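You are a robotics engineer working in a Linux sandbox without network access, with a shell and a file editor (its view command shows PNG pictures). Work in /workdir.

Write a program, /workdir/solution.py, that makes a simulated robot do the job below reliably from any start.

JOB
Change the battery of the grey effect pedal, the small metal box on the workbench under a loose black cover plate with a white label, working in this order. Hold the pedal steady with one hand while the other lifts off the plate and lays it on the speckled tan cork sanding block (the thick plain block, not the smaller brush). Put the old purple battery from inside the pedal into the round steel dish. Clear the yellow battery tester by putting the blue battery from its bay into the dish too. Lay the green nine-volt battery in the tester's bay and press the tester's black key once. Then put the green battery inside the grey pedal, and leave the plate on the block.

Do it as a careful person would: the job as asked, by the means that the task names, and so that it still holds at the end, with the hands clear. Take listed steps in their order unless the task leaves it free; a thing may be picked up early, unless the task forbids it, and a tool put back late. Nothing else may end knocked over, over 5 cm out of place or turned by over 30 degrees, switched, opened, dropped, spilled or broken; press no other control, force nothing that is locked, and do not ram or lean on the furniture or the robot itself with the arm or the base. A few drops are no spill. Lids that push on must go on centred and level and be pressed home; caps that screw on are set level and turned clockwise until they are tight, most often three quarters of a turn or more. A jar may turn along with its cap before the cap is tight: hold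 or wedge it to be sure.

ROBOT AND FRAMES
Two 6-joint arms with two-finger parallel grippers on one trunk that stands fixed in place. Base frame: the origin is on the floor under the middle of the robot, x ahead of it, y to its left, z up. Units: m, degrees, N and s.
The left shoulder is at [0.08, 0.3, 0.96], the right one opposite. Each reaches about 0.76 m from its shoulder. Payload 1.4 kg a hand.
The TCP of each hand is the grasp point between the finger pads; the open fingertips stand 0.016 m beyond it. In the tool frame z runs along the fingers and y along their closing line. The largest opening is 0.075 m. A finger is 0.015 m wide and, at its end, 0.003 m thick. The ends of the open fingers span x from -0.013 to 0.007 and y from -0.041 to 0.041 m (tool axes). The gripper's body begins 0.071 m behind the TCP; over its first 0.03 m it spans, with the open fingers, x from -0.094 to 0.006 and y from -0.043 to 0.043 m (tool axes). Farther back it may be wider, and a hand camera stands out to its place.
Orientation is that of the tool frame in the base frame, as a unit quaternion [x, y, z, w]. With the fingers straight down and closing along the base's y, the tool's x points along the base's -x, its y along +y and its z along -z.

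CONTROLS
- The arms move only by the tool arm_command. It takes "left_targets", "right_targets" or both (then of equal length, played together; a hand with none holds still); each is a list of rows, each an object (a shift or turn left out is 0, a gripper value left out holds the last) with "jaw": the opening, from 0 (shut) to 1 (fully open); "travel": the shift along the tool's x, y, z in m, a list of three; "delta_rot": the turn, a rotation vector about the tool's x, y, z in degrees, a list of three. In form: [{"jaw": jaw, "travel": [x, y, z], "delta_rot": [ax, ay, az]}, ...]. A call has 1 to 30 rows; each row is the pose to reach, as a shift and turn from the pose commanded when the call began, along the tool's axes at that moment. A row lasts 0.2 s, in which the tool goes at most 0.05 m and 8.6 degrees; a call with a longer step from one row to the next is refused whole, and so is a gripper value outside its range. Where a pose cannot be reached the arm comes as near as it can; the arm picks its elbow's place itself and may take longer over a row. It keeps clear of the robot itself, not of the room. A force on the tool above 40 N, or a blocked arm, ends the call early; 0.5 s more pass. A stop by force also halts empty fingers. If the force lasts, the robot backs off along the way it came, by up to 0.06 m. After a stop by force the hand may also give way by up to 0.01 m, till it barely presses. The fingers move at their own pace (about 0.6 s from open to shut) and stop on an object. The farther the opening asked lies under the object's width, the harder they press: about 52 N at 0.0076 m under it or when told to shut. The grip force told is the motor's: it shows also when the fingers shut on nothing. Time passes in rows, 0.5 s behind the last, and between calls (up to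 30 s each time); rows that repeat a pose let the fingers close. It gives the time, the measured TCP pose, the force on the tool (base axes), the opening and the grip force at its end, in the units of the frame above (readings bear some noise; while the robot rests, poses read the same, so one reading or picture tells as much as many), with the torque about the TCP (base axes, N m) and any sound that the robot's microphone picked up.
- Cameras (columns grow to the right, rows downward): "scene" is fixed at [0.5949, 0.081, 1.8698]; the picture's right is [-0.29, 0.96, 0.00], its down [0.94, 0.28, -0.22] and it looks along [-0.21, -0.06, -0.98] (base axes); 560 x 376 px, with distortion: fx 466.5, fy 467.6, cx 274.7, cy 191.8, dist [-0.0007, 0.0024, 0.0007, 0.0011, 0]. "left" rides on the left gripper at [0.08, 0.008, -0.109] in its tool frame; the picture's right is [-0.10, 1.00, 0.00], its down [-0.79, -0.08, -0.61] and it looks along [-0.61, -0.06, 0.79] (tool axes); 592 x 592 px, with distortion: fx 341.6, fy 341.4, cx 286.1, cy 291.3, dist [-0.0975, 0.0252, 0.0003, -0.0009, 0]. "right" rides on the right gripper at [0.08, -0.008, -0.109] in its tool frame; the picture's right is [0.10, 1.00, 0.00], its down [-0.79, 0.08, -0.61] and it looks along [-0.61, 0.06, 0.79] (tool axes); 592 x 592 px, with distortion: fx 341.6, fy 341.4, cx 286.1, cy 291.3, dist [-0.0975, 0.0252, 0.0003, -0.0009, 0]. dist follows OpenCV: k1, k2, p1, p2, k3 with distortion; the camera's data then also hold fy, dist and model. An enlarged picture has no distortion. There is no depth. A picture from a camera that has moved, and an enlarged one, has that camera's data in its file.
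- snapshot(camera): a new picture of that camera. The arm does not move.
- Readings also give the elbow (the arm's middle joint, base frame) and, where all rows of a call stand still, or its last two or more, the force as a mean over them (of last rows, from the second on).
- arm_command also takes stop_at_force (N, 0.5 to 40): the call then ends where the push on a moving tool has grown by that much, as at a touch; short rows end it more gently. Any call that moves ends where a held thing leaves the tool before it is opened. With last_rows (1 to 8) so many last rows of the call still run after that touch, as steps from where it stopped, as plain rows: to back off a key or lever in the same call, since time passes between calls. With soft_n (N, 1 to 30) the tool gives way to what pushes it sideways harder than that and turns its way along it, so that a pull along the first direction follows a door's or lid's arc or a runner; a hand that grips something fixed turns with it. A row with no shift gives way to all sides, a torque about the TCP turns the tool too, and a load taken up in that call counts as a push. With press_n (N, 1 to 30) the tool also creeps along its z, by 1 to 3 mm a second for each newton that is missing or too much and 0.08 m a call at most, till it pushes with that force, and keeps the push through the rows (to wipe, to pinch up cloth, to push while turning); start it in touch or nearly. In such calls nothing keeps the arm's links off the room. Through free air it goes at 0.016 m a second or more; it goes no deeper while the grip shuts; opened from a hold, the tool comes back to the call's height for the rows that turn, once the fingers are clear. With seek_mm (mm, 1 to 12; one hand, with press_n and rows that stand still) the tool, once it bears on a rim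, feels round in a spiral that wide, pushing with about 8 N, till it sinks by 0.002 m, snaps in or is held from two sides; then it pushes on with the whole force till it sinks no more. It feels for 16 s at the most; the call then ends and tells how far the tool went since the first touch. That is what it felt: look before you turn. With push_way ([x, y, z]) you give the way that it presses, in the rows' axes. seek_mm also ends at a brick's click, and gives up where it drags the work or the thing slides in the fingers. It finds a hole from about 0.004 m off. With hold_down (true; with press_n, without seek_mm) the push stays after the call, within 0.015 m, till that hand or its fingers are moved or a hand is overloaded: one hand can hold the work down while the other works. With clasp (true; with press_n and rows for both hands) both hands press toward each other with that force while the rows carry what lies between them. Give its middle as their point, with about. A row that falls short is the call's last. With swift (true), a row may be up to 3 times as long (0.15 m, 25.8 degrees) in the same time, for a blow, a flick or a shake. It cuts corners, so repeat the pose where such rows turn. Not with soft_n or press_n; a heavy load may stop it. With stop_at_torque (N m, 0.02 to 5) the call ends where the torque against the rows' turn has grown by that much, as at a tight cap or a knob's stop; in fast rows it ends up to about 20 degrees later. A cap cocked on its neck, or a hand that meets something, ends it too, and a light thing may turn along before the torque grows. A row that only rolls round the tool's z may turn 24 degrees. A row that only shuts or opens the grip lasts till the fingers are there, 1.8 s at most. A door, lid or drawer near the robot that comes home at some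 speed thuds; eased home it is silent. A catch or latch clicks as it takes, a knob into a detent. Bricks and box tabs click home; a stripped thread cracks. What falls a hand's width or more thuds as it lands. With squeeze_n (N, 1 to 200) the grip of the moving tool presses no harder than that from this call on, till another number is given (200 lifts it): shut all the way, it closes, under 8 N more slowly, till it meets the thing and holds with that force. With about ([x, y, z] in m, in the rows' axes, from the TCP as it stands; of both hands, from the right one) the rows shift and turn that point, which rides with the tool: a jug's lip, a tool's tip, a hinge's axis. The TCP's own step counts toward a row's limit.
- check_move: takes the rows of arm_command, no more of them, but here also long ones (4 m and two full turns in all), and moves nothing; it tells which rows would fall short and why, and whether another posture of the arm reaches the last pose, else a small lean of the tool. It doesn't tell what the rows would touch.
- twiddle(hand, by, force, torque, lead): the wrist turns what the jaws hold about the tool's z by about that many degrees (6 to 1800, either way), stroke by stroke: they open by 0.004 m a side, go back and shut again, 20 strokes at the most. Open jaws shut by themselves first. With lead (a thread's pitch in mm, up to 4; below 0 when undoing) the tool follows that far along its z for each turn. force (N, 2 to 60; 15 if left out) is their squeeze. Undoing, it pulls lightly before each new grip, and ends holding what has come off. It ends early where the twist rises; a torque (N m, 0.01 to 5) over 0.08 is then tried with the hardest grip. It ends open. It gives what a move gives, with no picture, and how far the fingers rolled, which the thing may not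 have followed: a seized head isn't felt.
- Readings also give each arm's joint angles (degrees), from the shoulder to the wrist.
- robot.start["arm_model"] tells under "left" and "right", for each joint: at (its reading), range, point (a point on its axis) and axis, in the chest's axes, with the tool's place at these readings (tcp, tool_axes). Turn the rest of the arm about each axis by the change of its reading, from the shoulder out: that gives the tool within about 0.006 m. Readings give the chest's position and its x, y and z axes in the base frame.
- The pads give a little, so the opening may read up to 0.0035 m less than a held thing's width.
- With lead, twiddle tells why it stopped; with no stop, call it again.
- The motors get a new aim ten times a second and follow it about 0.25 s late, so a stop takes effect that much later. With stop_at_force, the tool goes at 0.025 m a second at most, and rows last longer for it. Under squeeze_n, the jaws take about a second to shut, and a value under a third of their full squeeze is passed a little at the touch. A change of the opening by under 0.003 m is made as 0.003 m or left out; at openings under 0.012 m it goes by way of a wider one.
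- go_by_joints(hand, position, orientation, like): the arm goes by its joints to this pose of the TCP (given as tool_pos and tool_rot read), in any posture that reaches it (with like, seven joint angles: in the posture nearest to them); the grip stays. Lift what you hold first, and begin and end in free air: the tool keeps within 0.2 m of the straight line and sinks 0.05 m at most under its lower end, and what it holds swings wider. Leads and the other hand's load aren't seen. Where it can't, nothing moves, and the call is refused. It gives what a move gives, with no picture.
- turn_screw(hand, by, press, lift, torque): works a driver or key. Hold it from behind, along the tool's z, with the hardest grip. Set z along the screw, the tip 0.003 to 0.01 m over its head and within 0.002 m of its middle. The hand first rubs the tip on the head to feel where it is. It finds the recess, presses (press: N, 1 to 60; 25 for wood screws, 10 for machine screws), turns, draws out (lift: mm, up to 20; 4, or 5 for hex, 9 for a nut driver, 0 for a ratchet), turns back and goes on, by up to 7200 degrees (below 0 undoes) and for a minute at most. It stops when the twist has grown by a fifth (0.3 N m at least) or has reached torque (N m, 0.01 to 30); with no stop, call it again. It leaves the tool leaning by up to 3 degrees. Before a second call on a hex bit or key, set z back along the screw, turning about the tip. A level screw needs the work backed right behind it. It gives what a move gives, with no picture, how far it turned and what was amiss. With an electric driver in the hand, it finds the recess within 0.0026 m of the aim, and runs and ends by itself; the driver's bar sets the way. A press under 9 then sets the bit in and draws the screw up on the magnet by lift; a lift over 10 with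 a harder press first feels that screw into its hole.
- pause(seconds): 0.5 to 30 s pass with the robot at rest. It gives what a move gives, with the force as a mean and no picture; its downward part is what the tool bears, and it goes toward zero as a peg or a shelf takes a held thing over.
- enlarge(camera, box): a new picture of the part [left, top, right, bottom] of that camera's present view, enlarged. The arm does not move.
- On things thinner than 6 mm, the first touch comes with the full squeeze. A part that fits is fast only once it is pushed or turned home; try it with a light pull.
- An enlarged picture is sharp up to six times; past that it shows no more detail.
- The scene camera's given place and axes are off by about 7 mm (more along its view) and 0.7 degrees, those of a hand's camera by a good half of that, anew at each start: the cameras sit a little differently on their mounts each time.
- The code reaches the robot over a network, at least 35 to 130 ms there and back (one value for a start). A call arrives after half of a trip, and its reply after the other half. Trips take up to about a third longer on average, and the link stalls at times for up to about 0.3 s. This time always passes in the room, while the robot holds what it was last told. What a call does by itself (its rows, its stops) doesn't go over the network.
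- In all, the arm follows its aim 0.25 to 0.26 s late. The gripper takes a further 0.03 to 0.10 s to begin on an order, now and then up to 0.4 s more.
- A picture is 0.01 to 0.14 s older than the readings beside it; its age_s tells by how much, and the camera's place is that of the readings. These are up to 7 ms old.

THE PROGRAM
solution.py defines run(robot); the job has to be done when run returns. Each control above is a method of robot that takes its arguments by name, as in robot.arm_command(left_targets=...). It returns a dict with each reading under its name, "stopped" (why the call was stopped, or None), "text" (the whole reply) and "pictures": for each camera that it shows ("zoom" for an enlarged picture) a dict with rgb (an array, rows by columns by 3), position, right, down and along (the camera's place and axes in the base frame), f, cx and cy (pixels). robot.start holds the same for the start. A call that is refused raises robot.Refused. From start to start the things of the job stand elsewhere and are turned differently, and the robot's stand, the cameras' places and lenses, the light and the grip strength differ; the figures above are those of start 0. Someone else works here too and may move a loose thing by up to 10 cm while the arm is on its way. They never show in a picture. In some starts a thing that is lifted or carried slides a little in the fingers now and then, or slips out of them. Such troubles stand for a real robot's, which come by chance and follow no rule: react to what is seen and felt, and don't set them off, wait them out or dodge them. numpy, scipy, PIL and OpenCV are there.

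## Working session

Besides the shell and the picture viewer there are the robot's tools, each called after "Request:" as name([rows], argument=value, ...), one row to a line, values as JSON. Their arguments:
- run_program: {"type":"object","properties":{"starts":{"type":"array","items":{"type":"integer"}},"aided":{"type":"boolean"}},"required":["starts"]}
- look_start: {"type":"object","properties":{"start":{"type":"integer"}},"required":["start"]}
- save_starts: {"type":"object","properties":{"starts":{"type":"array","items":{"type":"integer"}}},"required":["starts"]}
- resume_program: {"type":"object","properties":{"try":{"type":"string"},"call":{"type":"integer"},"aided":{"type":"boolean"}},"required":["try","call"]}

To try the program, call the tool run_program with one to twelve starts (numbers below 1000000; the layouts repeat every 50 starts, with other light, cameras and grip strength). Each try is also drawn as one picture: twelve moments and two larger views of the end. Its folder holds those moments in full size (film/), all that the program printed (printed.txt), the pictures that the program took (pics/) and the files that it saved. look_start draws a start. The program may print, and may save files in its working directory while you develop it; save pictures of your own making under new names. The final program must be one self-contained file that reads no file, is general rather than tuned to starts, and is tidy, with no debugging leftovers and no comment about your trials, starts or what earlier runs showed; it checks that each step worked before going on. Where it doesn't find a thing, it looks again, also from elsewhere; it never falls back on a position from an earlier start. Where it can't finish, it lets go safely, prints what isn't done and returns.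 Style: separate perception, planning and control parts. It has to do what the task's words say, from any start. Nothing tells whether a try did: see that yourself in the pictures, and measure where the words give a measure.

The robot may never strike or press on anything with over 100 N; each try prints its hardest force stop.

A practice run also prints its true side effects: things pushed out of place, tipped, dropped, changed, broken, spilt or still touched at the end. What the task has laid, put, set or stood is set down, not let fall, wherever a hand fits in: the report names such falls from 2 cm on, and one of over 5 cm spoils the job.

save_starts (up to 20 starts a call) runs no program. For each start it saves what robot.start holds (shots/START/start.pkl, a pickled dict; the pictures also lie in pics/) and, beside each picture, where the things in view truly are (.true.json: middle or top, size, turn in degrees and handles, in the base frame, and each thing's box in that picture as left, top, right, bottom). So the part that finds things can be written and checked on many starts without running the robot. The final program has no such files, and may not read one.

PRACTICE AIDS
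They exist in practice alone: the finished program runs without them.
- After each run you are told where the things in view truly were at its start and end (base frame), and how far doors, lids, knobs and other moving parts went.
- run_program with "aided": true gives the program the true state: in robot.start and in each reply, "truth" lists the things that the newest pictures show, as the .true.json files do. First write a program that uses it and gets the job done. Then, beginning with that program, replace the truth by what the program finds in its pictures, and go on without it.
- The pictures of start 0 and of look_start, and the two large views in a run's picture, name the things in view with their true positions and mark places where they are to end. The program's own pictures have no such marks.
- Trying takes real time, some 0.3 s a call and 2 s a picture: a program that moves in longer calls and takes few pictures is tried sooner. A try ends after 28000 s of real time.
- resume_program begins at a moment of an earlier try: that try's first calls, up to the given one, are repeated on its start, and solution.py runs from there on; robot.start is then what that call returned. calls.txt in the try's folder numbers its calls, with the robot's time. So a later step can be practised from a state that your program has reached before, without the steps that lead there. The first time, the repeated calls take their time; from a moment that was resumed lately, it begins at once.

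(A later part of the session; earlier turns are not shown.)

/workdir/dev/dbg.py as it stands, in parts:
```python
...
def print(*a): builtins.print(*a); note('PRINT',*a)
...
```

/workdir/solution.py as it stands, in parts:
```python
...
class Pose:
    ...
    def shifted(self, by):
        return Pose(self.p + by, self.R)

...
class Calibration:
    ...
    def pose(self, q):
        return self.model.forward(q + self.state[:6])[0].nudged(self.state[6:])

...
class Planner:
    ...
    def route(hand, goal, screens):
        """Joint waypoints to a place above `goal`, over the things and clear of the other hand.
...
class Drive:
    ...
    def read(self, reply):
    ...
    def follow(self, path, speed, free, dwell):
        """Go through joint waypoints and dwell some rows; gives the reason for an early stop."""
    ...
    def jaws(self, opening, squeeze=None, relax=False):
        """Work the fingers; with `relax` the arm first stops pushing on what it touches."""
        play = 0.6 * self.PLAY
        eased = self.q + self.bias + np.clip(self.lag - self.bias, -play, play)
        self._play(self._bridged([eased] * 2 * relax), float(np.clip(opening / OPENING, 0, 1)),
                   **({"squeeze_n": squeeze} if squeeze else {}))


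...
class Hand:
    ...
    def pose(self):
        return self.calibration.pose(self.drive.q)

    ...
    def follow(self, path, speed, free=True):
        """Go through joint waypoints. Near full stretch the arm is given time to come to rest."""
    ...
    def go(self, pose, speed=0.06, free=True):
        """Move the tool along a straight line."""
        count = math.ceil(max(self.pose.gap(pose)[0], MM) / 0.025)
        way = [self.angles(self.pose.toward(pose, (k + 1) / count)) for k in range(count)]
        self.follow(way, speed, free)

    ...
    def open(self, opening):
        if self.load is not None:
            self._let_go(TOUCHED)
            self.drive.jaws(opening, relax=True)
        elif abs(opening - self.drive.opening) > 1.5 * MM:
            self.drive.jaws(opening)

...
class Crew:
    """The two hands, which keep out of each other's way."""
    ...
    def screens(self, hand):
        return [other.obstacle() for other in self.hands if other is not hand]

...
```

```bash
cd /workdir; cat dev/inject.py; cat src/60_drive.py; cat dev/build.sh; du -sh runs; df -h /workdir | tail -1
```

```text
# ---- practice only: let the plate fall part of the way through its first carry, to try the recovery
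_travel0=Crew._travel; _dropped=[]
def _travel1(self,hand,q):
    if hand.load is not None and hand.load.name=='plate' and not _dropped:
        f=np.random.default_rng(int(hand.robot.start['pictures']['scene']['rgb'].sum())).uniform(-0.3,0.6); _dropped.append(f)
        way=self.planner.route(hand,q,self.screens(hand))
        hand.follow(way[:2]+[way[1]+(way[2]-way[1])*max(f,0.01)],0.11)
        hand.drive.jaws(0.075); hand.drive.jaws(0.0); print('INJECTED DROP at %.2f'%f)
        hand.follow([hand.drive.q+np.eye(6)[1]*-0.3],0.05)
    _travel0(self,hand,q)
Crew._travel=_travel1
def main(spy):
    job=Job(spy); steps=job.steps; job.steps=lambda:steps()[:2]; job.run()
# ======================================================================================
# Control: driving the joints
# ======================================================================================

class Mishap(Exception):
    """Something went otherwise than planned; the step can be tried again."""


class Slip(Mishap):
    """A load left the fingers."""


class Blocked(Mishap):
    """An arm was stopped on its way."""


class Misplaced(Mishap):
    """A thing is not where the plan had it."""


class Stuck(Exception):
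    """The job cannot go on."""


class Drive:
    """Moves one arm's joints to where they are wanted, allowing for their friction.

    A joint rests short of its command by `PLAY`, on the side it came from, plus a `bias`.
    """

    PLAY = np.array([0.15, 0.5, 0.4, 0.33, 0.2, 0.2])

    def __init__(self, robot, side):
        self.robot, self.side = robot, side
        chest = Pose(robot.start["chest position"], np.array(robot.start["chest axes"]).T)
        self.model = Kinematics(robot.start["arm_model"][side], chest)
        self.lag, self.bias, self.sounds = np.zeros(6), np.zeros(6), []
        self.tool = self.q = self.opening = None
        self.read(robot.start)

    def read(self, reply):
        def get(name):
            return reply[f"{self.side}_{name}"]
        self.tool = Pose(get("tool_pos"), Rotation.from_quat(get("tool_rot")).as_matrix())
        q = np.array(get("joint angles"))[self.model.joints]
        tool, slopes = self.model.slopes(q)
        self.q = q + np.linalg.pinv(slopes[:3]) @ (self.tool.p - tool.p)
        self.opening = get("gripper_width")
        self.sounds.append(str(reply.get("heard", "")))

    def _commands(self, path, speed):
        """Joint commands, one for each row, that lead along the path."""
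        lag, start, commands = self.lag, self.q, []
        for goal in path:
            way = goal - start
            poses = [self.model.forward(start + way * share)[0] for share in np.linspace(0, 1, 7)]
            shift, angle = 6 * np.max([a.gap(b) for a, b in zip(poses, poses[1:])], 0)
            count = max(1, math.ceil(shift / (0.2 * speed)), math.ceil(angle / 5.5))
            slack = self.bias + np.sign(way) * self.PLAY - lag
            lag = lag + np.clip(slack, -2 * np.abs(way), 2 * np.abs(way))
            if way.any():
                shares = np.r_[1:count + 1, count] / count
                commands += [start + way * share + lag for share in shares]
            start = goal
        return commands

    def _bridged(self, commands):
        """The commands with more put in where a step is too long, as after a hard push."""
        bridged = [self.q + self.lag]
        for command in commands:
            shift, angle = self.model.forward(bridged[-1])[0].gap(self.model.forward(command)[0])
            count = 1 + int(max(shift / 0.045, angle / 8))
            bridged += list(np.linspace(bridged[-1], command, count + 1)[1:])
        return bridged[1:]

    def _play(self, commands, jaw=None, **options):
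        """One call with a row for each joint command, and one more for the jaw if given."""
        last = self.q + self.lag
        origin = self.model.forward(last)[0].inverse()
        steps = [origin @ self.model.forward(command)[0] for command in commands]
        rows = [{"travel": step.p.tolist(), "delta_rot": np.degrees(rotvec(step.R)).tolist()}
                for step in steps]
        if jaw is not None:
            rows.append({**(rows[-1] if rows else {}), "jaw": jaw})
        reply = self.robot.arm_command(**{f"{self.side}_targets": rows}, **options)
        self.read(reply)
        stopped = reply["stopped"] or next((key for key in reply if "out of reach" in key), None)
        self.lag = self.bias.copy() if stopped else [last, *commands][-1] - self.q
        return stopped

    def follow(self, path, speed, free, dwell):
        """Go through joint waypoints and dwell some rows; gives the reason for an early stop."""
        last_way = path[-1] - (self.q if len(path) == 1 else path[-2])
        commands = self._bridged(self._commands(path, speed))
        commands += commands[-1:] * dwell
        for first in range(0, len(commands), 30):
            stopped = self._play(commands[first:first + 30])
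            if stopped:
                return stopped
        if free:
            self.bias += 0.6 * (np.abs(last_way) > 0.5) * np.clip(path[-1] - self.q, -1, 1)
        return None

    def jaws(self, opening, squeeze=None, relax=False):
        """Work the fingers; with `relax` the arm first stops pushing on what it touches."""
        play = 0.6 * self.PLAY
        eased = self.q + self.bias + np.clip(self.lag - self.bias, -play, play)
        self._play(self._bridged([eased] * 2 * relax), float(np.clip(opening / OPENING, 0, 1)),
                   **({"squeeze_n": squeeze} if squeeze else {}))


#!/bin/bash
# build.sh [extra files]: concatenates src (and extras) into solution.py, and src alone into dev/sol.py
cd /workdir
cat src/*.py > dev/sol.py
cat src/*.py "$@" > solution.py
8.0G	runs
/dev/vda        252G  9.9G   72G  13% /
```

```bash
cd /workdir; cat > dev/inject2.py <<'EOF'

# ---- practice only: let the green battery fall near the end of its carries, to try the recovery
_travel0=Crew._travel; _dropped=[]
def _travel1(self,hand,q):
    s=self.planner.scene
    if hand.load is s.green:
        end=hand.calibration.pose(q).p
        key=next((t.name for t in (s.pedal,s.tester) if np.linalg.norm((t.pose.p-end)[:2])<0.06),None)
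        if key and key not in _dropped and (key=='pedal' or len(_dropped)==0):
            _dropped.append(key); rng=np.random.default_rng(int(hand.robot.start['pictures']['scene']['rgb'].sum())+len(_dropped))
            way=self.planner.route(hand,q,self.screens(hand)); hand.follow(way,0.11)
            off=np.r_[rng.uniform(-0.05,0.01) if key=='pedal' else rng.uniform(-0.02,0.02),rng.uniform(-0.025,0.02),rng.uniform(0,0.01)]
            hand.go(hand.pose.shifted(off))
            hand.drive.jaws(min(0.075,hand.drive.opening+0.02)); hand.drive.jaws(0.0); print('INJECTED DROP over the',key)
            hand.follow([hand.drive.q+np.eye(6)[1]*-0.3],0.05)
    _travel0(self,hand,q)
Crew._travel=_travel1
EOF
dev/build.sh dev/dbg.py dev/inject2.py; python3 -c "import ast;ast.parse(open('solution.py').read())"; find runs -maxdepth 2 -name pics -path "*runs/0[012]*" | xargs rm -rf; du -sh runs
```

```text
5.2G	runs
```

Request:
run_program(starts=[127,128,129,130,131,132,133,134,135,136,137,138], aided=true)

```text
start 127: the program ran to its end; ended at 655 s after 292 calls; force stops 0; side effects: none; picture: runs/036_start127/film.png
truly, at the start (base frame, m): grey effect pedal middle [0.47, -0.02, 0.904], turned 0.0 degrees; pedal base plate middle [0.445, -0.014, 0.929], turned 0.0 degrees; sanding block middle [0.399, 0.159, 0.895], turned -40.0 degrees; old nine-volt battery middle [0.498, -0.021, 0.904], turned -90.0 degrees; steel parts dish middle [0.55, 0.15, 0.901], turned -90.0 degrees; blue nine-volt battery middle [0.502, -0.175, 0.902], turned -90.0 degrees; green nine-volt battery middle [0.383, -0.111, 0.888], turned 154.0 degrees; tester bay top [0.502, -0.173, 0.894], turned -90.0 degrees; battery test key middle [0.502, -0.235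, 0.909], slid to -0.0 (shut 0.0, open 0.002); battery tester middle [0.52, -0.2, 0.893], turned -90.0 degrees; desoldering wick middle [0.691, 0.164, 0.884], turned -20.0 degrees; top bench drawer middle [0.535, -0.62, 0.76], slid to 0.0 (shut 0.0, open 0.36); red plectrum middle [0.664, 0.095, 0.881], turned -60.0 degrees; spare guitar neck middle [0.678, -0.459, 0.89], turned -90.0 degrees; blue plectrum middle [0.66, 0.059, 0.881], turned 10.0 degrees
truly, at the end (base frame, m): grey effect pedal middle [0.547, -0.059, 0.904], turned -30.0 degrees; pedal base plate middle [0.403, 0.161, 0.911], turned -40.0 degrees; old nine-volt battery middle [0.574, 0.131, 0.902], turned 28.0 degrees; steel parts dish middle [0.55, 0.15, 0.901], turned -90.0 degrees; blue nine-volt battery middle [0.529, 0.155, 0.902], turned -151.0 degrees; green nine-volt battery middle [0.586, -0.088, 0.909], turned -119.0 degrees; tester bay top [0.501, -0.173, 0.894], turned -90.0 degrees; battery test key middle [0.501, -0.234, 0.909], slid to -0.0 (shut 0.0, open 0.002); battery tester middle [0.519, -0.199, 0.893], turned -90.0 degrees; grey pedal jack middle [0.507, -0.08, 0.902], turned to 0.0 degrees (shut 0.0, open 8.0); volume pot middle [0.675, 0.32, 0.903], turned -90.0 degrees; pot holding block middle [0.675, 0.305, 0.895], turned -90.0 degrees; red hookup wire middle [0.675, 0.288, 0.908], turned -90.0 degrees
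truly, parts that move: battery test key slides from 0 (shut) to 2 (open) mm: -0 at the start, -0 to 2 on the way, -0 at the end; top bench drawer slides from 0 (shut) to 360 (open) mm: 0 at the start, 0 to 0 on the way, 0 at the end; grey pedal jack turns from 0 (shut) to 8 (open) degrees: 0 at the start, 0 to 0 on the way, 0 at the end
INJECTED DROP over the tester
Trying again: the green battery slipped out of the right hand.
Trying again: the green battery is not where it was.
INJECTED DROP over the pedal
Trying again: the green battery slipped out of the right hand.
Trying again: the pedal is not where it was.
Stopping: the pedal cannot be found.
Not done: put the green battery into the pedal; check the result.
real time 1282

start 128: the program ran to its end; ended at 817 s after 351 calls; force stops 0; side effects: grey pedal was pushed out of place; picture: runs/036_start128/film.png
truly, at the start (base frame, m): grey effect pedal middle [0.47, -0.02, 0.904], turned 0.0 degrees; pedal base plate middle [0.445, -0.014, 0.929], turned 0.0 degrees; sanding block middle [0.366, 0.211, 0.895], turned 96.0 degrees; old nine-volt battery middle [0.498, -0.021, 0.904], turned -90.0 degrees; steel parts dish middle [0.523, 0.142, 0.901], turned -23.0 degrees; blue nine-volt battery middle [0.502, -0.175, 0.902], turned -90.0 degrees; green nine-volt battery middle [0.386, -0.188, 0.888], turned -89.0 degrees; tester bay top [0.502, -0.173, 0.894], turned -90.0 degrees; battery test key middle [0.502, -0.235, 0.909], slid to -0.0 (shut 0.0, open 0.002); battery tester middle [0.52, -0.2, 0.893], turned -90.0 degrees; top bench drawer middle [0.535, -0.62, 0.76], slid to 0.0 (shut 0.0, open 0.36); spare guitar neck middle [0.678, -0.459, 0.89], turned -90.0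 degrees; case latch wing middle [0.605, 0.656, 0.912], turned to 0.0 degrees (shut 0.0, open 180.0); scorched soldering board middle [0.715, 0.315, 0.883], turned -90.0 degrees; desoldering wick middle [0.691, 0.164, 0.884], turned -20.0 degrees
truly, at the end (base frame, m): grey effect pedal middle [0.397, 0.111, 0.904], turned 121.0 degrees; pedal base plate middle [0.362, 0.248, 0.911], turned -77.0 degrees; sanding block middle [0.364, 0.242, 0.895], turned 102.0 degrees; old nine-volt battery middle [0.488, 0.164, 0.902], turned -148.0 degrees; steel parts dish middle [0.503, 0.179, 0.901], turned -22.0 degrees; blue nine-volt battery middle [0.521, 0.199, 0.902], turned -59.0 degrees; green nine-volt battery middle [0.412, 0.071, 0.909], turned -144.0 degrees; tester bay top [0.504, -0.171, 0.894], turned -90.0 degrees; battery test key middle [0.503, -0.232, 0.909], slid to -0.0 (shut 0.0, open 0.002); grey pedal jack middle [0.442, 0.11, 0.902], turned to 0.0 degrees (shut 0.0, open 8.0); battery tester middle [0.521, -0.198, 0.893], turned -90.0 degrees; pot holding block middle [0.675, 0.305, 0.895], turned -90.0 degrees; red hookup wire middle [0.675, 0.288, 0.908], turned -90.0 degrees
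truly, parts that move: battery test key slides from 0 (shut) to 2 (open) mm: -0 at the start, -0 to 2 on the way, -0 at the end; top bench drawer slides from 0 (shut) to 360 (open) mm: 0 at the start, 0 to 0 on the way, 0 at the end; case latch wing turns from 0 (shut) to 180 (open) degrees: 0 at the start, 0 to 0 on the way, 0 at the end; grey pedal jack turns from 0 (shut) to 8 (open) degrees: 0 at the start, 0 to 0 on the way, 0 at the end
Trying again: the green battery is not where it was.
INJECTED DROP over the tester
Trying again: the green battery slipped out of the right hand.
Trying again: the tester is not where it was.
INJECTED DROP over the pedal
Trying again: the green battery slipped out of the right hand.
Trying again: the left hand missed the green battery.
Trying again: the green battery is not where it was.
Trying again: the green battery is not where it was.
Trying again: the pedal is not where it was.
Stopping: the pedal cannot be found.
Not done: put the green battery into the pedal; check the result.
real time 1505

start 129: the program ran to its end; ended at 595 s after 283 calls; force stops 0; side effects: none; picture: runs/036_start129/film.png
truly, at the start (base frame, m): grey effect pedal middle [0.47, -0.02, 0.904], turned 0.0 degrees; pedal base plate middle [0.445, -0.014, 0.929], turned 0.0 degrees; sanding block middle [0.381, 0.257, 0.895], turned -57.0 degrees; old nine-volt battery middle [0.498, -0.021, 0.904], turned -90.0 degrees; steel parts dish middle [0.55, 0.15, 0.901], turned -90.0 degrees; blue nine-volt battery middle [0.502, -0.175, 0.902], turned -90.0 degrees; green nine-volt battery middle [0.381, -0.139, 0.888], turned 50.0 degrees; tester bay top [0.502, -0.173, 0.894], turned -90.0 degrees; battery test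 key middle [0.502, -0.235, 0.909], slid to -0.0 (shut 0.0, open 0.002); battery tester middle [0.52, -0.2, 0.893], turned -90.0 degrees; grey pedal jack middle [0.446, -0.059, 0.902], turned to 0.0 degrees (shut 0.0, open 8.0); volume pot middle [0.675, 0.32, 0.903], turned -90.0 degrees; pot holding block middle [0.675, 0.305, 0.895], turned -90.0 degrees; red hookup wire middle [0.675, 0.288, 0.908], turned -90.0 degrees; top bench drawer middle [0.535, -0.62, 0.76], slid to 0.0 (shut 0.0, open 0.36); spare guitar neck middle [0.678, -0.459, 0.89], turned -90.0 degrees
truly, at the end (base frame, m): grey effect pedal middle [0.477, -0.01, 0.904], turned 2.0 degrees; pedal base plate middle [0.384, 0.257, 0.911], turned -57.0 degrees; old nine-volt battery middle [0.537, 0.131, 0.902], turned -30.0 degrees; steel parts dish middle [0.55, 0.15, 0.901], turned -90.0 degrees; blue nine-volt battery middle [0.57, 0.168, 0.902], turned -31.0 degrees; green nine-volt battery middle [0.507, -0.009, 0.904], turned -88.0 degrees; tester bay top [0.504, -0.174, 0.894], turned -90.0 degrees; battery test key middle [0.503, -0.236, 0.909], slid to -0.0 (shut 0.0, open 0.002); battery tester middle [0.522, -0.201, 0.893], turned -90.0 degrees; grey pedal jack middle [0.454, -0.05, 0.902], turned to 0.0 degrees (shut 0.0, open 8.0); volume pot middle [0.675, 0.32, 0.903], turned -90.0 degrees; pot holding block middle [0.675, 0.305, 0.895], turned -90.0 degrees; red hookup wire middle [0.675, 0.288, 0.908], turned -90.0 degrees
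truly, parts that move: battery test key slides from 0 (shut) to 2 (open) mm: -0 at the start, -0 to 2 on the way, -0 at the end; grey pedal jack turns from 0 (shut) to 8 (open) degrees: 0 at the start, 0 to 0 on the way, 0 at the end; top bench drawer slides from 0 (shut) to 360 (open) mm: 0 at the start, 0 to 0 on the way, 0 at the end
INJECTED DROP over the tester
Trying again: the green battery slipped out of the right hand.
INJECTED DROP over the pedal
Trying again: the green battery slipped out of the right hand.
Trying again: the green battery slipped out of the right hand.
The battery is changed.
real time 1118

start 130: the program ran to its end; ended at 564 s after 291 calls; force stops 0; side effects: none; picture: runs/036_start130/film.png
truly, at the start (base frame, m): grey effect pedal middle [0.52, 0.03, 0.904], turned 0.0 degrees; pedal base plate middle [0.495, 0.036, 0.929], turned 0.0 degrees; sanding block middle [0.444, 0.219, 0.895], turned -169.0 degrees; old nine-volt battery middle [0.548, 0.029, 0.904], turned -90.0 degrees; steel parts dish middle [0.6, 0.2, 0.901], turned -90.0 degrees; blue nine-volt battery middle [0.552, -0.125, 0.902], turned -90.0 degrees; green nine-volt battery middle [0.49, -0.13, 0.888], turned 142.0 degrees; tester bay top [0.552, -0.123, 0.894], turned -90.0 degrees; battery test key middle [0.552, -0.185, 0.909], slid to -0.0 (shut 0.0, open 0.002); battery tester middle [0.57, -0.15, 0.893], turned -90.0 degrees; grey pedal jack middle [0.496, -0.009, 0.902], turned to 0.0 degrees (shut 0.0, open 8.0); top bench drawer middle [0.585, -0.57, 0.76], slid to 0.0 (shut 0.0, open 0.36); pot holding block middle [0.725, 0.355, 0.895], turned -90.0 degrees; red hookup wire middle [0.725, 0.338, 0.908], turned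 -90.0 degrees; volume pot middle [0.725, 0.37, 0.903], turned -90.0 degrees; desoldering wick middle [0.741, 0.214, 0.884], turned -20.0 degrees
truly, at the end (base frame, m): grey effect pedal middle [0.521, 0.029, 0.904], turned 0.0 degrees; pedal base plate middle [0.449, 0.219, 0.911], turned 10.0 degrees; sanding block middle [0.444, 0.219, 0.895], turned -169.0 degrees; old nine-volt battery middle [0.603, 0.174, 0.902], turned -1.0 degrees; steel parts dish middle [0.6, 0.2, 0.901], turned -90.0 degrees; blue nine-volt battery middle [0.603, 0.226, 0.902], turned -1.0 degrees; green nine-volt battery middle [0.551, 0.031, 0.904], turned -90.0 degrees; tester bay top [0.554, -0.127, 0.894], turned -90.0 degrees; battery test key middle [0.554, -0.188, 0.909], slid to -0.0 (shut 0.0, open 0.002); battery tester middle [0.572, -0.153, 0.893], turned -90.0 degrees; grey pedal jack middle [0.497, -0.01, 0.902], turned to 0.0 degrees (shut 0.0, open 8.0)
truly, parts that move: battery test key slides from 0 (shut) to 2 (open) mm: -0 at the start, -0 to 2 on the way, -0 at the end; grey pedal jack turns from 0 (shut) to 8 (open) degrees: 0 at the start, 0 to 0 on the way, 0 at the end; top bench drawer slides from 0 (shut) to 360 (open) mm: 0 at the start, 0 to 0 on the way, 0 at the end
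Trying again: the blue battery slipped out of the right hand.
Trying again: the blue battery is not where it was.
INJECTED DROP over the tester
Trying again: the green battery slipped out of the right hand.
INJECTED DROP over the pedal
Trying again: the green battery slipped out of the right hand.
The battery is changed.
real time 1056

start 131: the program ran to its end; ended at 539 s after 260 calls; force stops 0; side effects: none; picture: runs/036_start131/film.png
truly, at the start (base frame, m): grey effect pedal middle [0.52, 0.03, 0.904], turned 0.0 degrees; pedal base plate middle [0.495, 0.036, 0.929], turned 0.0 degrees; sanding block middle [0.433, 0.127, 0.895], turned 1.0 degrees; old nine-volt battery middle [0.548, 0.029, 0.904], turned -90.0 degrees; steel parts dish middle [0.6, 0.2, 0.901], turned -90.0 degrees; blue nine-volt battery middle [0.552, -0.125, 0.902], turned -90.0 degrees; green nine-volt battery middle [0.425, -0.063, 0.888], turned -65.0 degrees; tester bay top [0.552, -0.123, 0.894], turned -90.0 degrees; battery test key middle [0.552, -0.185, 0.909], slid to -0.0 (shut 0.0, open 0.002); battery tester middle [0.57, -0.15, 0.893], turned -90.0 degrees; top bench drawer middle [0.585, -0.57, 0.76], slid to 0.0 (shut 0.0, open 0.36); desoldering wick middle [0.741, 0.214, 0.884], turned -20.0 degrees; red plectrum middle [0.714, 0.145, 0.881], turned -60.0 degrees; spare guitar neck middle [0.728, -0.409, 0.89], turned -90.0 degrees; blue plectrum middle [0.71, 0.109, 0.881], turned 10.0 degrees
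truly, at the end (base frame, m): grey effect pedal middle [0.519, 0.027, 0.904], turned 2.0 degrees; pedal base plate middle [0.44, 0.124, 0.911], turned 1.0 degrees; sanding block middle [0.433, 0.127, 0.895], turned 1.0 degrees; old nine-volt battery middle [0.582, 0.182, 0.902], turned -59.0 degrees; steel parts dish middle [0.6, 0.2, 0.901], turned -90.0 degrees; blue nine-volt battery middle [0.622, 0.218, 0.902], turned -30.0 degrees; green nine-volt battery middle [0.551, 0.024, 0.904], turned -87.0 degrees; tester bay top [0.555, -0.12, 0.894], turned -90.0 degrees; battery test key middle [0.555, -0.181, 0.909], slid to -0.0 (shut 0.0, open 0.002); battery tester middle [0.573, -0.146, 0.893], turned -90.0 degrees; grey pedal jack middle [0.496, -0.012, 0.902], turned to 0.0 degrees (shut 0.0, open 8.0)
truly, parts that move: battery test key slides from 0 (shut) to 2 (open) mm: -0 at the start, -0 to 2 on the way, -0 at the end; top bench drawer slides from 0 (shut) to 360 (open) mm: 0 at the start, 0 to 0 on the way, 0 at the end; grey pedal jack turns from 0 (shut) to 8 (open) degrees: 0 at the start, 0 to 0 on the way, 0 at the end
INJECTED DROP over the tester
Trying again: the green battery slipped out of the right hand.
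Trying again: the fingers do not get round the green battery.
INJECTED DROP over the pedal
Trying again: the green battery slipped out of the right hand.
The battery is changed.
real time 1119

start 132: the program ran to its end; ended at 468 s after 227 calls; force stops 0; side effects: none; picture: runs/036_start132/film.png
truly, at the start (base frame, m): grey effect pedal middle [0.52, -0.02, 0.904], turned 0.0 degrees; pedal base plate middle [0.495, -0.014, 0.929], turned 0.0 degrees; sanding block middle [0.447, 0.178, 0.895], turned 26.0 degrees; old nine-volt battery middle [0.548, -0.021, 0.904], turned -90.0 degrees; steel parts dish middle [0.6, 0.15, 0.901], turned -90.0 degrees; blue nine-volt battery middle [0.552, -0.175, 0.902], turned -90.0 degrees; green nine-volt battery middle [0.416, -0.055, 0.888], turned 52.0 degrees; tester bay top [0.552, -0.173, 0.894], turned -90.0 degrees; battery test key middle [0.552, -0.235, 0.909], slid to -0.0 (shut 0.0, open 0.002); battery tester middle [0.57, -0.2, 0.893], turned -90.0 degrees; grey pedal jack middle [0.496, -0.059, 0.902], turned to 0.0 degrees (shut 0.0, open 8.0); pot holding block middle [0.725, 0.305, 0.895], turned -90.0 degrees; volume pot middle [0.725, 0.32, 0.903], turned -90.0 degrees; desoldering wick middle [0.741, 0.164, 0.884], turned -20.0 degrees; top bench drawer middle [0.585, -0.62, 0.76], slid to 0.0 (shut 0.0, open 0.36)
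truly, at the end (base frame, m): grey effect pedal middle [0.519, -0.022, 0.904], turned 2.0 degrees; pedal base plate middle [0.451, 0.177, 0.911], turned 26.0 degrees; sanding block middle [0.447, 0.178, 0.895], turned 26.0 degrees; old nine-volt battery middle [0.604, 0.124, 0.902], turned 1.0 degrees; steel parts dish middle [0.6, 0.15, 0.901], turned -90.0 degrees; blue nine-volt battery middle [0.605, 0.175, 0.902], turned 1.0 degrees; green nine-volt battery middle [0.549, -0.03, 0.917], turned 109.0 degrees; tester bay top [0.557, -0.171, 0.894], turned -91.0 degrees; battery test key middle [0.555, -0.233, 0.909], slid to -0.0 (shut 0.0, open 0.002); battery tester middle [0.574, -0.198, 0.893], turned -91.0 degrees; grey pedal jack middle [0.496, -0.061, 0.902], turned to 0.0 degrees (shut 0.0, open 8.0)
truly, parts that move: battery test key slides from 0 (shut) to 2 (open) mm: -0 at the start, -0 to 2 on the way, -0 at the end; grey pedal jack turns from 0 (shut) to 8 (open) degrees: 0 at the start, 0 to 0 on the way, 0 at the end; top bench drawer slides from 0 (shut) to 360 (open) mm: 0 at the start, 0 to 0 on the way, 0 at the end
INJECTED DROP over the tester
Trying again: the green battery slipped out of the right hand.
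INJECTED DROP over the pedal
Trying again: the green battery slipped out of the right hand.
Stopping: no hand can take the green battery to the pedal.
Not done: put the green battery into the pedal; check the result.
real time 864

start 133: the program ran to its end; ended at 525 s after 246 calls; force stops 0; side effects: none; picture: runs/036_start133/film.png
truly, at the start (base frame, m): grey effect pedal middle [0.52, 0.03, 0.904], turned 0.0 degrees; pedal base plate middle [0.495, 0.036, 0.929], turned 0.0 degrees; sanding block middle [0.445, 0.135, 0.895], turned 32.0 degrees; old nine-volt battery middle [0.548, 0.029, 0.904], turned -90.0 degrees; steel parts dish middle [0.607, 0.154, 0.901], turned 180.0 degrees; blue nine-volt battery middle [0.552, -0.125, 0.902], turned -90.0 degrees; green nine-volt battery middle [0.432, -0.099, 0.888], turned 47.0 degrees; tester bay top [0.552, -0.123, 0.894], turned -90.0 degrees; battery test key middle [0.552, -0.185, 0.909], slid to -0.0 (shut 0.0, open 0.002); battery tester middle [0.57, -0.15, 0.893], turned -90.0 degrees; top bench drawer middle [0.585, -0.57, 0.76], slid to 0.0 (shut 0.0, open 0.36); pot holding block middle [0.725, 0.355, 0.895], turned -90.0 degrees; red hookup wire middle [0.725, 0.338, 0.908], turned -90.0 degrees; volume pot middle [0.725, 0.37, 0.903], turned -90.0 degrees; desoldering wick middle [0.741, 0.214, 0.884], turned -20.0 degrees; red plectrum middle [0.714, 0.145, 0.881], turned -60.0 degrees
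truly, at the end (base frame, m): grey effect pedal middle [0.522, 0.032, 0.904], turned -2.0 degrees; pedal base plate middle [0.449, 0.136, 0.911], turned 32.0 degrees; sanding block middle [0.445, 0.135, 0.895], turned 32.0 degrees; old nine-volt battery middle [0.613, 0.127, 0.902], turned 0.0 degrees; steel parts dish middle [0.607, 0.154, 0.901], turned 180.0 degrees; blue nine-volt battery middle [0.613, 0.179, 0.902], turned -1.0 degrees; green nine-volt battery middle [0.555, 0.032, 0.904], turned -93.0 degrees; tester bay top [0.553, -0.124, 0.894], turned -90.0 degrees; battery test key middle [0.553, -0.186, 0.909], slid to -0.0 (shut 0.0, open 0.002); battery tester middle [0.571, -0.151, 0.893], turned -90.0 degrees; grey pedal jack middle [0.496, -0.006, 0.902], turned to 0.0 degrees (shut 0.0, open 8.0)
truly, parts that move: battery test key slides from 0 (shut) to 2 (open) mm: -0 at the start, -0 to 2 on the way, -0 at the end; top bench drawer slides from 0 (shut) to 360 (open) mm: 0 at the start, 0 to 0 on the way, 0 at the end; grey pedal jack turns from 0 (shut) to 8 (open) degrees: 0 at the start, 0 to 0 on the way, 0 at the end
INJECTED DROP over the tester
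Trying again: the green battery slipped out of the right hand.
INJECTED DROP over the pedal
Trying again: the green battery slipped out of the right hand.
The battery is changed.
real time 1078

start 134: the program ran to its end; ended at 450 s after 231 calls; force stops 0; side effects: none; picture: runs/036_start134/film.png
truly, at the start (base frame, m): grey effect pedal middle [0.47, -0.02, 0.904], turned 0.0 degrees; pedal base plate middle [0.445, -0.014, 0.929], turned 0.0 degrees; sanding block middle [0.398, 0.175, 0.895], turned 112.0 degrees; old nine-volt battery middle [0.498, -0.021, 0.904], turned -90.0 degrees; steel parts dish middle [0.55, 0.15, 0.901], turned -90.0 degrees; blue nine-volt battery middle [0.502, -0.175, 0.902], turned -90.0 degrees; green nine-volt battery middle [0.429, -0.186, 0.888], turned 153.0 degrees; tester bay top [0.502, -0.173, 0.894], turned -90.0 degrees; battery test key middle [0.502, -0.235, 0.909], slid to -0.0 (shut 0.0, open 0.002); battery tester middle [0.52, -0.2, 0.893], turned -90.0 degrees; pot holding block middle [0.675, 0.305, 0.895], turned -90.0 degrees; volume pot middle [0.675, 0.32, 0.903], turned -90.0 degrees; red hookup wire middle [0.675, 0.288, 0.908], turned -90.0 degrees; desoldering wick middle [0.691, 0.164, 0.884], turned -20.0 degrees; scorched soldering board middle [0.715, 0.315, 0.883], turned -90.0 degrees; top bench drawer middle [0.535, -0.62, 0.76], slid to 0.0 (shut 0.0, open 0.36)
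truly, at the end (base frame, m): grey effect pedal middle [0.47, -0.021, 0.904], turned 0.0 degrees; pedal base plate middle [0.399, 0.176, 0.911], turned -68.0 degrees; sanding block middle [0.398, 0.175, 0.895], turned 112.0 degrees; old nine-volt battery middle [0.532, 0.131, 0.902], turned -61.0 degrees; steel parts dish middle [0.55, 0.15, 0.901], turned -90.0 degrees; blue nine-volt battery middle [0.569, 0.134, 0.902], turned -61.0 degrees; green nine-volt battery middle [0.503, -0.018, 0.904], turned 87.0 degrees; tester bay top [0.501, -0.173, 0.894], turned -90.0 degrees; battery test key middle [0.5, -0.234, 0.909], slid to -0.0 (shut 0.0, open 0.002); battery tester middle [0.518, -0.199, 0.893], turned -90.0 degrees; grey pedal jack middle [0.446, -0.059, 0.902], turned to 0.0 degrees (shut 0.0, open 8.0); volume pot middle [0.675, 0.32, 0.903], turned -90.0 degrees; pot holding block middle [0.675, 0.305, 0.895], turned -90.0 degrees; red hookup wire middle [0.675, 0.288, 0.908], turned -90.0 degrees; spare guitar neck middle [0.678, -0.459, 0.89], turned -90.0 degrees
truly, parts that move: battery test key slides from 0 (shut) to 2 (open) mm: -0 at the start, -0 to 2 on the way, -0 at the end; top bench drawer slides from 0 (shut) to 360 (open) mm: 0 at the start, 0 to 0 on the way, 0 at the end; grey pedal jack turns from 0 (shut) to 8 (open) degrees: 0 at the start, 0 to 0 on the way, 0 at the end
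INJECTED DROP over the tester
Trying again: the green battery slipped out of the right hand.
INJECTED DROP over the pedal
Trying again: the green battery slipped out of the right hand.
The battery is changed.
real time 874

start 135: the program ran to its end; ended at 579 s after 244 calls; force stops 0; side effects: none; picture: runs/036_start135/film.png
truly, at the start (base frame, m): grey effect pedal middle [0.52, -0.02, 0.904], turned 0.0 degrees; pedal base plate middle [0.495, -0.014, 0.929], turned 0.0 degrees; sanding block middle [0.478, 0.258, 0.895], turned 88.0 degrees; old nine-volt battery middle [0.548, -0.021, 0.904], turned -90.0 degrees; steel parts dish middle [0.6, 0.15, 0.901], turned -90.0 degrees; blue nine-volt battery middle [0.552, -0.175, 0.902], turned -90.0 degrees; green nine-volt battery middle [0.407, -0.166, 0.888], turned 103.0 degrees; tester bay top [0.552, -0.173, 0.894], turned -90.0 degrees; battery test key middle [0.552, -0.235, 0.909], slid to -0.0 (shut 0.0, open 0.002); battery tester middle [0.57, -0.2, 0.893], turned -90.0 degrees; grey pedal jack middle [0.496, -0.059, 0.902], turned to 0.0 degrees (shut 0.0, open 8.0); top bench drawer middle [0.585, -0.62, 0.76], slid to 0.0 (shut 0.0, open 0.36)
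truly, at the end (base frame, m): grey effect pedal middle [0.518, -0.024, 0.904], turned 4.0 degrees; pedal base plate middle [0.482, 0.259, 0.911], turned -91.0 degrees; old nine-volt battery middle [0.605, 0.124, 0.902], turned 1.0 degrees; steel parts dish middle [0.6, 0.15, 0.901], turned -90.0 degrees; blue nine-volt battery middle [0.603, 0.177, 0.902], turned 0.0 degrees; green nine-volt battery middle [0.551, -0.022, 0.909], turned -87.0 degrees; tester bay top [0.555, -0.174, 0.894], turned -89.0 degrees; battery test key middle [0.556, -0.235, 0.909], slid to -0.0 (shut 0.0, open 0.002); battery tester middle [0.573, -0.2, 0.893], turned -89.0 degrees; grey pedal jack middle [0.497, -0.064, 0.902], turned to 0.0 degrees (shut 0.0, open 8.0)
truly, parts that move: battery test key slides from 0 (shut) to 2 (open) mm: -0 at the start, -0 to 2 on the way, -0 at the end; grey pedal jack turns from 0 (shut) to 8 (open) degrees: 0 at the start, 0 to 0 on the way, 0 at the end; top bench drawer slides from 0 (shut) to 360 (open) mm: 0 at the start, 0 to 0 on the way, 0 at the end
INJECTED DROP over the tester
Trying again: the green battery slipped out of the right hand.
INJECTED DROP over the pedal
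Trying again: the green battery slipped out of the right hand.
Trying again: the green battery is not where it was.
Trying again: the green battery is not where it was.
The battery is changed.
real time 1125

start 136: the program ran to its end; ended at 399 s after 211 calls; force stops 0; side effects: none; picture: runs/036_start136/film.png
truly, at the start (base frame, m): grey effect pedal middle [0.47, -0.02, 0.904], turned 0.0 degrees; pedal base plate middle [0.445, -0.014, 0.929], turned 0.0 degrees; sanding block middle [0.405, 0.171, 0.895], turned 128.0 degrees; old nine-volt battery middle [0.498, -0.021, 0.904], turned -90.0 degrees; steel parts dish middle [0.55, 0.15, 0.901], turned -90.0 degrees; blue nine-volt battery middle [0.502, -0.175, 0.902], turned -90.0 degrees; green nine-volt battery middle [0.408, -0.181, 0.888], turned -148.0 degrees; tester bay top [0.502, -0.173, 0.894], turned -90.0 degrees; battery test key middle [0.502, -0.235, 0.909], slid to -0.0 (shut 0.0, open 0.002); battery tester middle [0.52, -0.2, 0.893], turned -90.0 degrees; desoldering wick middle [0.691, 0.164, 0.884], turned -20.0 degrees; top bench drawer middle [0.535, -0.62, 0.76], slid to 0.0 (shut 0.0, open 0.36); red plectrum middle [0.664, 0.095, 0.881], turned -60.0 degrees; spare guitar neck middle [0.678, -0.459, 0.89], turned -90.0 degrees; blue plectrum middle [0.66, 0.059, 0.881], turned 10.0 degrees
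truly, at the end (base frame, m): grey effect pedal middle [0.471, -0.021, 0.904], turned 1.0 degrees; pedal base plate middle [0.408, 0.171, 0.911], turned -52.0 degrees; old nine-volt battery middle [0.551, 0.124, 0.902], turned 0.0 degrees; steel parts dish middle [0.55, 0.15, 0.901], turned -90.0 degrees; blue nine-volt battery middle [0.536, 0.174, 0.902], turned -151.0 degrees; green nine-volt battery middle [0.502, -0.018, 0.904], turned -90.0 degrees; tester bay top [0.5, -0.173, 0.894], turned -90.0 degrees; battery test key middle [0.5, -0.235, 0.909], slid to -0.0 (shut 0.0, open 0.002); battery tester middle [0.518, -0.199, 0.893], turned -90.0 degrees; grey pedal jack middle [0.448, -0.06, 0.902], turned to 0.0 degrees (shut 0.0, open 8.0); volume pot middle [0.675, 0.32, 0.903], turned -90.0 degrees; pot holding block middle [0.675, 0.305, 0.895], turned -90.0 degrees; red hookup wire middle [0.675, 0.288, 0.908], turned -90.0 degrees
truly, parts that move: battery test key slides from 0 (shut) to 2 (open) mm: -0 at the start, -0 to 2 on the way, -0 at the end; top bench drawer slides from 0 (shut) to 360 (open) mm: 0 at the start, 0 to 0 on the way, 0 at the end; grey pedal jack turns from 0 (shut) to 8 (open) degrees: 0 at the start, 0 to 0 on the way, 0 at the end
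INJECTED DROP over the tester
Trying again: the green battery slipped out of the right hand.
INJECTED DROP over the pedal
Trying again: the green battery slipped out of the right hand.
The battery is changed.
real time 785

start 137: the program ran to its end; ended at 828 s after 273 calls; force stops 0; side effects: none; picture: runs/036_start137/film.png
truly, at the start (base frame, m): grey effect pedal middle [0.52, 0.03, 0.904], turned 0.0 degrees; pedal base plate middle [0.495, 0.036, 0.929], turned 0.0 degrees; sanding block middle [0.435, 0.199, 0.895], turned -169.0 degrees; old nine-volt battery middle [0.548, 0.029, 0.904], turned -90.0 degrees; steel parts dish middle [0.6, 0.2, 0.901], turned -90.0 degrees; blue nine-volt battery middle [0.552, -0.125, 0.902], turned -90.0 degrees; green nine-volt battery middle [0.469, -0.079, 0.888], turned -149.0 degrees; tester bay top [0.552, -0.123, 0.894], turned -90.0 degrees; battery test key middle [0.552, -0.185, 0.909], slid to -0.0 (shut 0.0, open 0.002); battery tester middle [0.57, -0.15, 0.893], turned -90.0 degrees; top bench drawer middle [0.585, -0.57, 0.76], slid to 0.0 (shut 0.0, open 0.36); pot holding block middle [0.725, 0.355, 0.895], turned -90.0 degrees; red hookup wire middle [0.725, 0.338, 0.908], turned -90.0 degrees; desoldering wick middle [0.741, 0.214, 0.884], turned -20.0 degrees; volume pot middle [0.725, 0.37, 0.903], turned -90.0 degrees; red plectrum middle [0.714, 0.145, 0.881], turned -60.0 degrees
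truly, at the end (base frame, m): grey effect pedal middle [0.52, 0.031, 0.904], turned 0.0 degrees; pedal base plate middle [0.437, 0.199, 0.911], turned 11.0 degrees; sanding block middle [0.435, 0.199, 0.895], turned -169.0 degrees; old nine-volt battery middle [0.586, 0.181, 0.902], turned -30.0 degrees; steel parts dish middle [0.6, 0.2, 0.901], turned -90.0 degrees; blue nine-volt battery middle [0.623, 0.218, 0.902], turned -31.0 degrees; green nine-volt battery middle [0.51, 0.043, 0.921], turned -88.0 degrees; tester bay top [0.554, -0.121, 0.894], turned -90.0 degrees; battery test key middle [0.554, -0.183, 0.909], slid to -0.0 (shut 0.0, open 0.002); battery tester middle [0.572, -0.148, 0.893], turned -90.0 degrees; grey pedal jack middle [0.496, -0.008, 0.902], turned to 0.0 degrees (shut 0.0, open 8.0)
truly, parts that move: battery test key slides from 0 (shut) to 2 (open) mm: -0 at the start, -0 to 2 on the way, -0 at the end; top bench drawer slides from 0 (shut) to 360 (open) mm: 0 at the start, 0 to 0 on the way, 0 at the end; grey pedal jack turns from 0 (shut) to 8 (open) degrees: 0 at the start, 0 to 0 on the way, 0 at the end
INJECTED DROP over the tester
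Trying again: the green battery slipped out of the right hand.
INJECTED DROP over the pedal
Trying again: the green battery slipped out of the right hand.
Trying again: the green battery is not where it was.
Trying again: the green battery is not where it was.
Trying again: the green battery is not where it was.
Trying again: the green battery is not where it was.
Trying again: the green battery is not where it was.
Trying again: the left hand missed the green battery.
Trying again: the green battery is not where it was.
Trying again: the green battery is not where it was.
Stopping: the green battery is not where it was.
Not done: put the green battery into the pedal; check the result.
real time 1457

start 138: the program ran to its end; ended at 584 s after 255 calls; force stops 0; side effects: none; picture: runs/036_start138/film.png
truly, at the start (base frame, m): grey effect pedal middle [0.52, 0.03, 0.904], turned 0.0 degrees; pedal base plate middle [0.495, 0.036, 0.929], turned 0.0 degrees; sanding block middle [0.433, 0.187, 0.895], turned 96.0 degrees; old nine-volt battery middle [0.548, 0.029, 0.904], turned -90.0 degrees; steel parts dish middle [0.592, 0.225, 0.901], turned 87.0 degrees; blue nine-volt battery middle [0.552, -0.125, 0.902], turned -90.0 degrees; green nine-volt battery middle [0.415, -0.037, 0.888], turned 147.0 degrees; tester bay top [0.552, -0.123, 0.894], turned -90.0 degrees; battery test key middle [0.552, -0.185, 0.909], slid to -0.0 (shut 0.0, open 0.002); battery tester middle [0.57, -0.15, 0.893], turned -90.0 degrees; top bench drawer middle [0.585, -0.57, 0.76], slid to 0.0 (shut 0.0, open 0.36); pot holding block middle [0.725, 0.355, 0.895], turned -90.0 degrees; red hookup wire middle [0.725, 0.338, 0.908], turned -90.0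 degrees; volume pot middle [0.725, 0.37, 0.903], turned -90.0 degrees; desoldering wick middle [0.741, 0.214, 0.884], turned -20.0 degrees; spare guitar neck middle [0.728, -0.409, 0.89], turned -90.0 degrees
truly, at the end (base frame, m): grey effect pedal middle [0.519, 0.028, 0.904], turned 1.0 degrees; pedal base plate middle [0.435, 0.183, 0.911], turned -84.0 degrees; old nine-volt battery middle [0.596, 0.199, 0.902], turned 1.0 degrees; steel parts dish middle [0.592, 0.225, 0.901], turned 87.0 degrees; blue nine-volt battery middle [0.595, 0.251, 0.902], turned 0.0 degrees; green nine-volt battery middle [0.552, 0.032, 0.904], turned -90.0 degrees; tester bay top [0.557, -0.126, 0.894], turned -89.0 degrees; battery test key middle [0.558, -0.188, 0.909], slid to -0.0 (shut 0.0, open 0.002); battery tester middle [0.575, -0.152, 0.893], turned -89.0 degrees; grey pedal jack middle [0.496, -0.011, 0.902], turned to 0.0 degrees (shut 0.0, open 8.0)
truly, parts that move: battery test key slides from 0 (shut) to 2 (open) mm: -0 at the start, -0 to 2 on the way, -0 at the end; top bench drawer slides from 0 (shut) to 360 (open) mm: 0 at the start, 0 to 0 on the way, 0 at the end; grey pedal jack turns from 0 (shut) to 8 (open) degrees: 0 at the start, 0 to 0 on the way, 0 at the end
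INJECTED DROP over the tester
Trying again: the green battery slipped out of the right hand.
INJECTED DROP over the pedal
Trying again: the green battery slipped out of the right hand.
Trying again: the green battery is not where it was.
Trying again: the green battery is not where it was.
Trying again: the green battery is not where it was.
The battery is changed.
real time 1161
```

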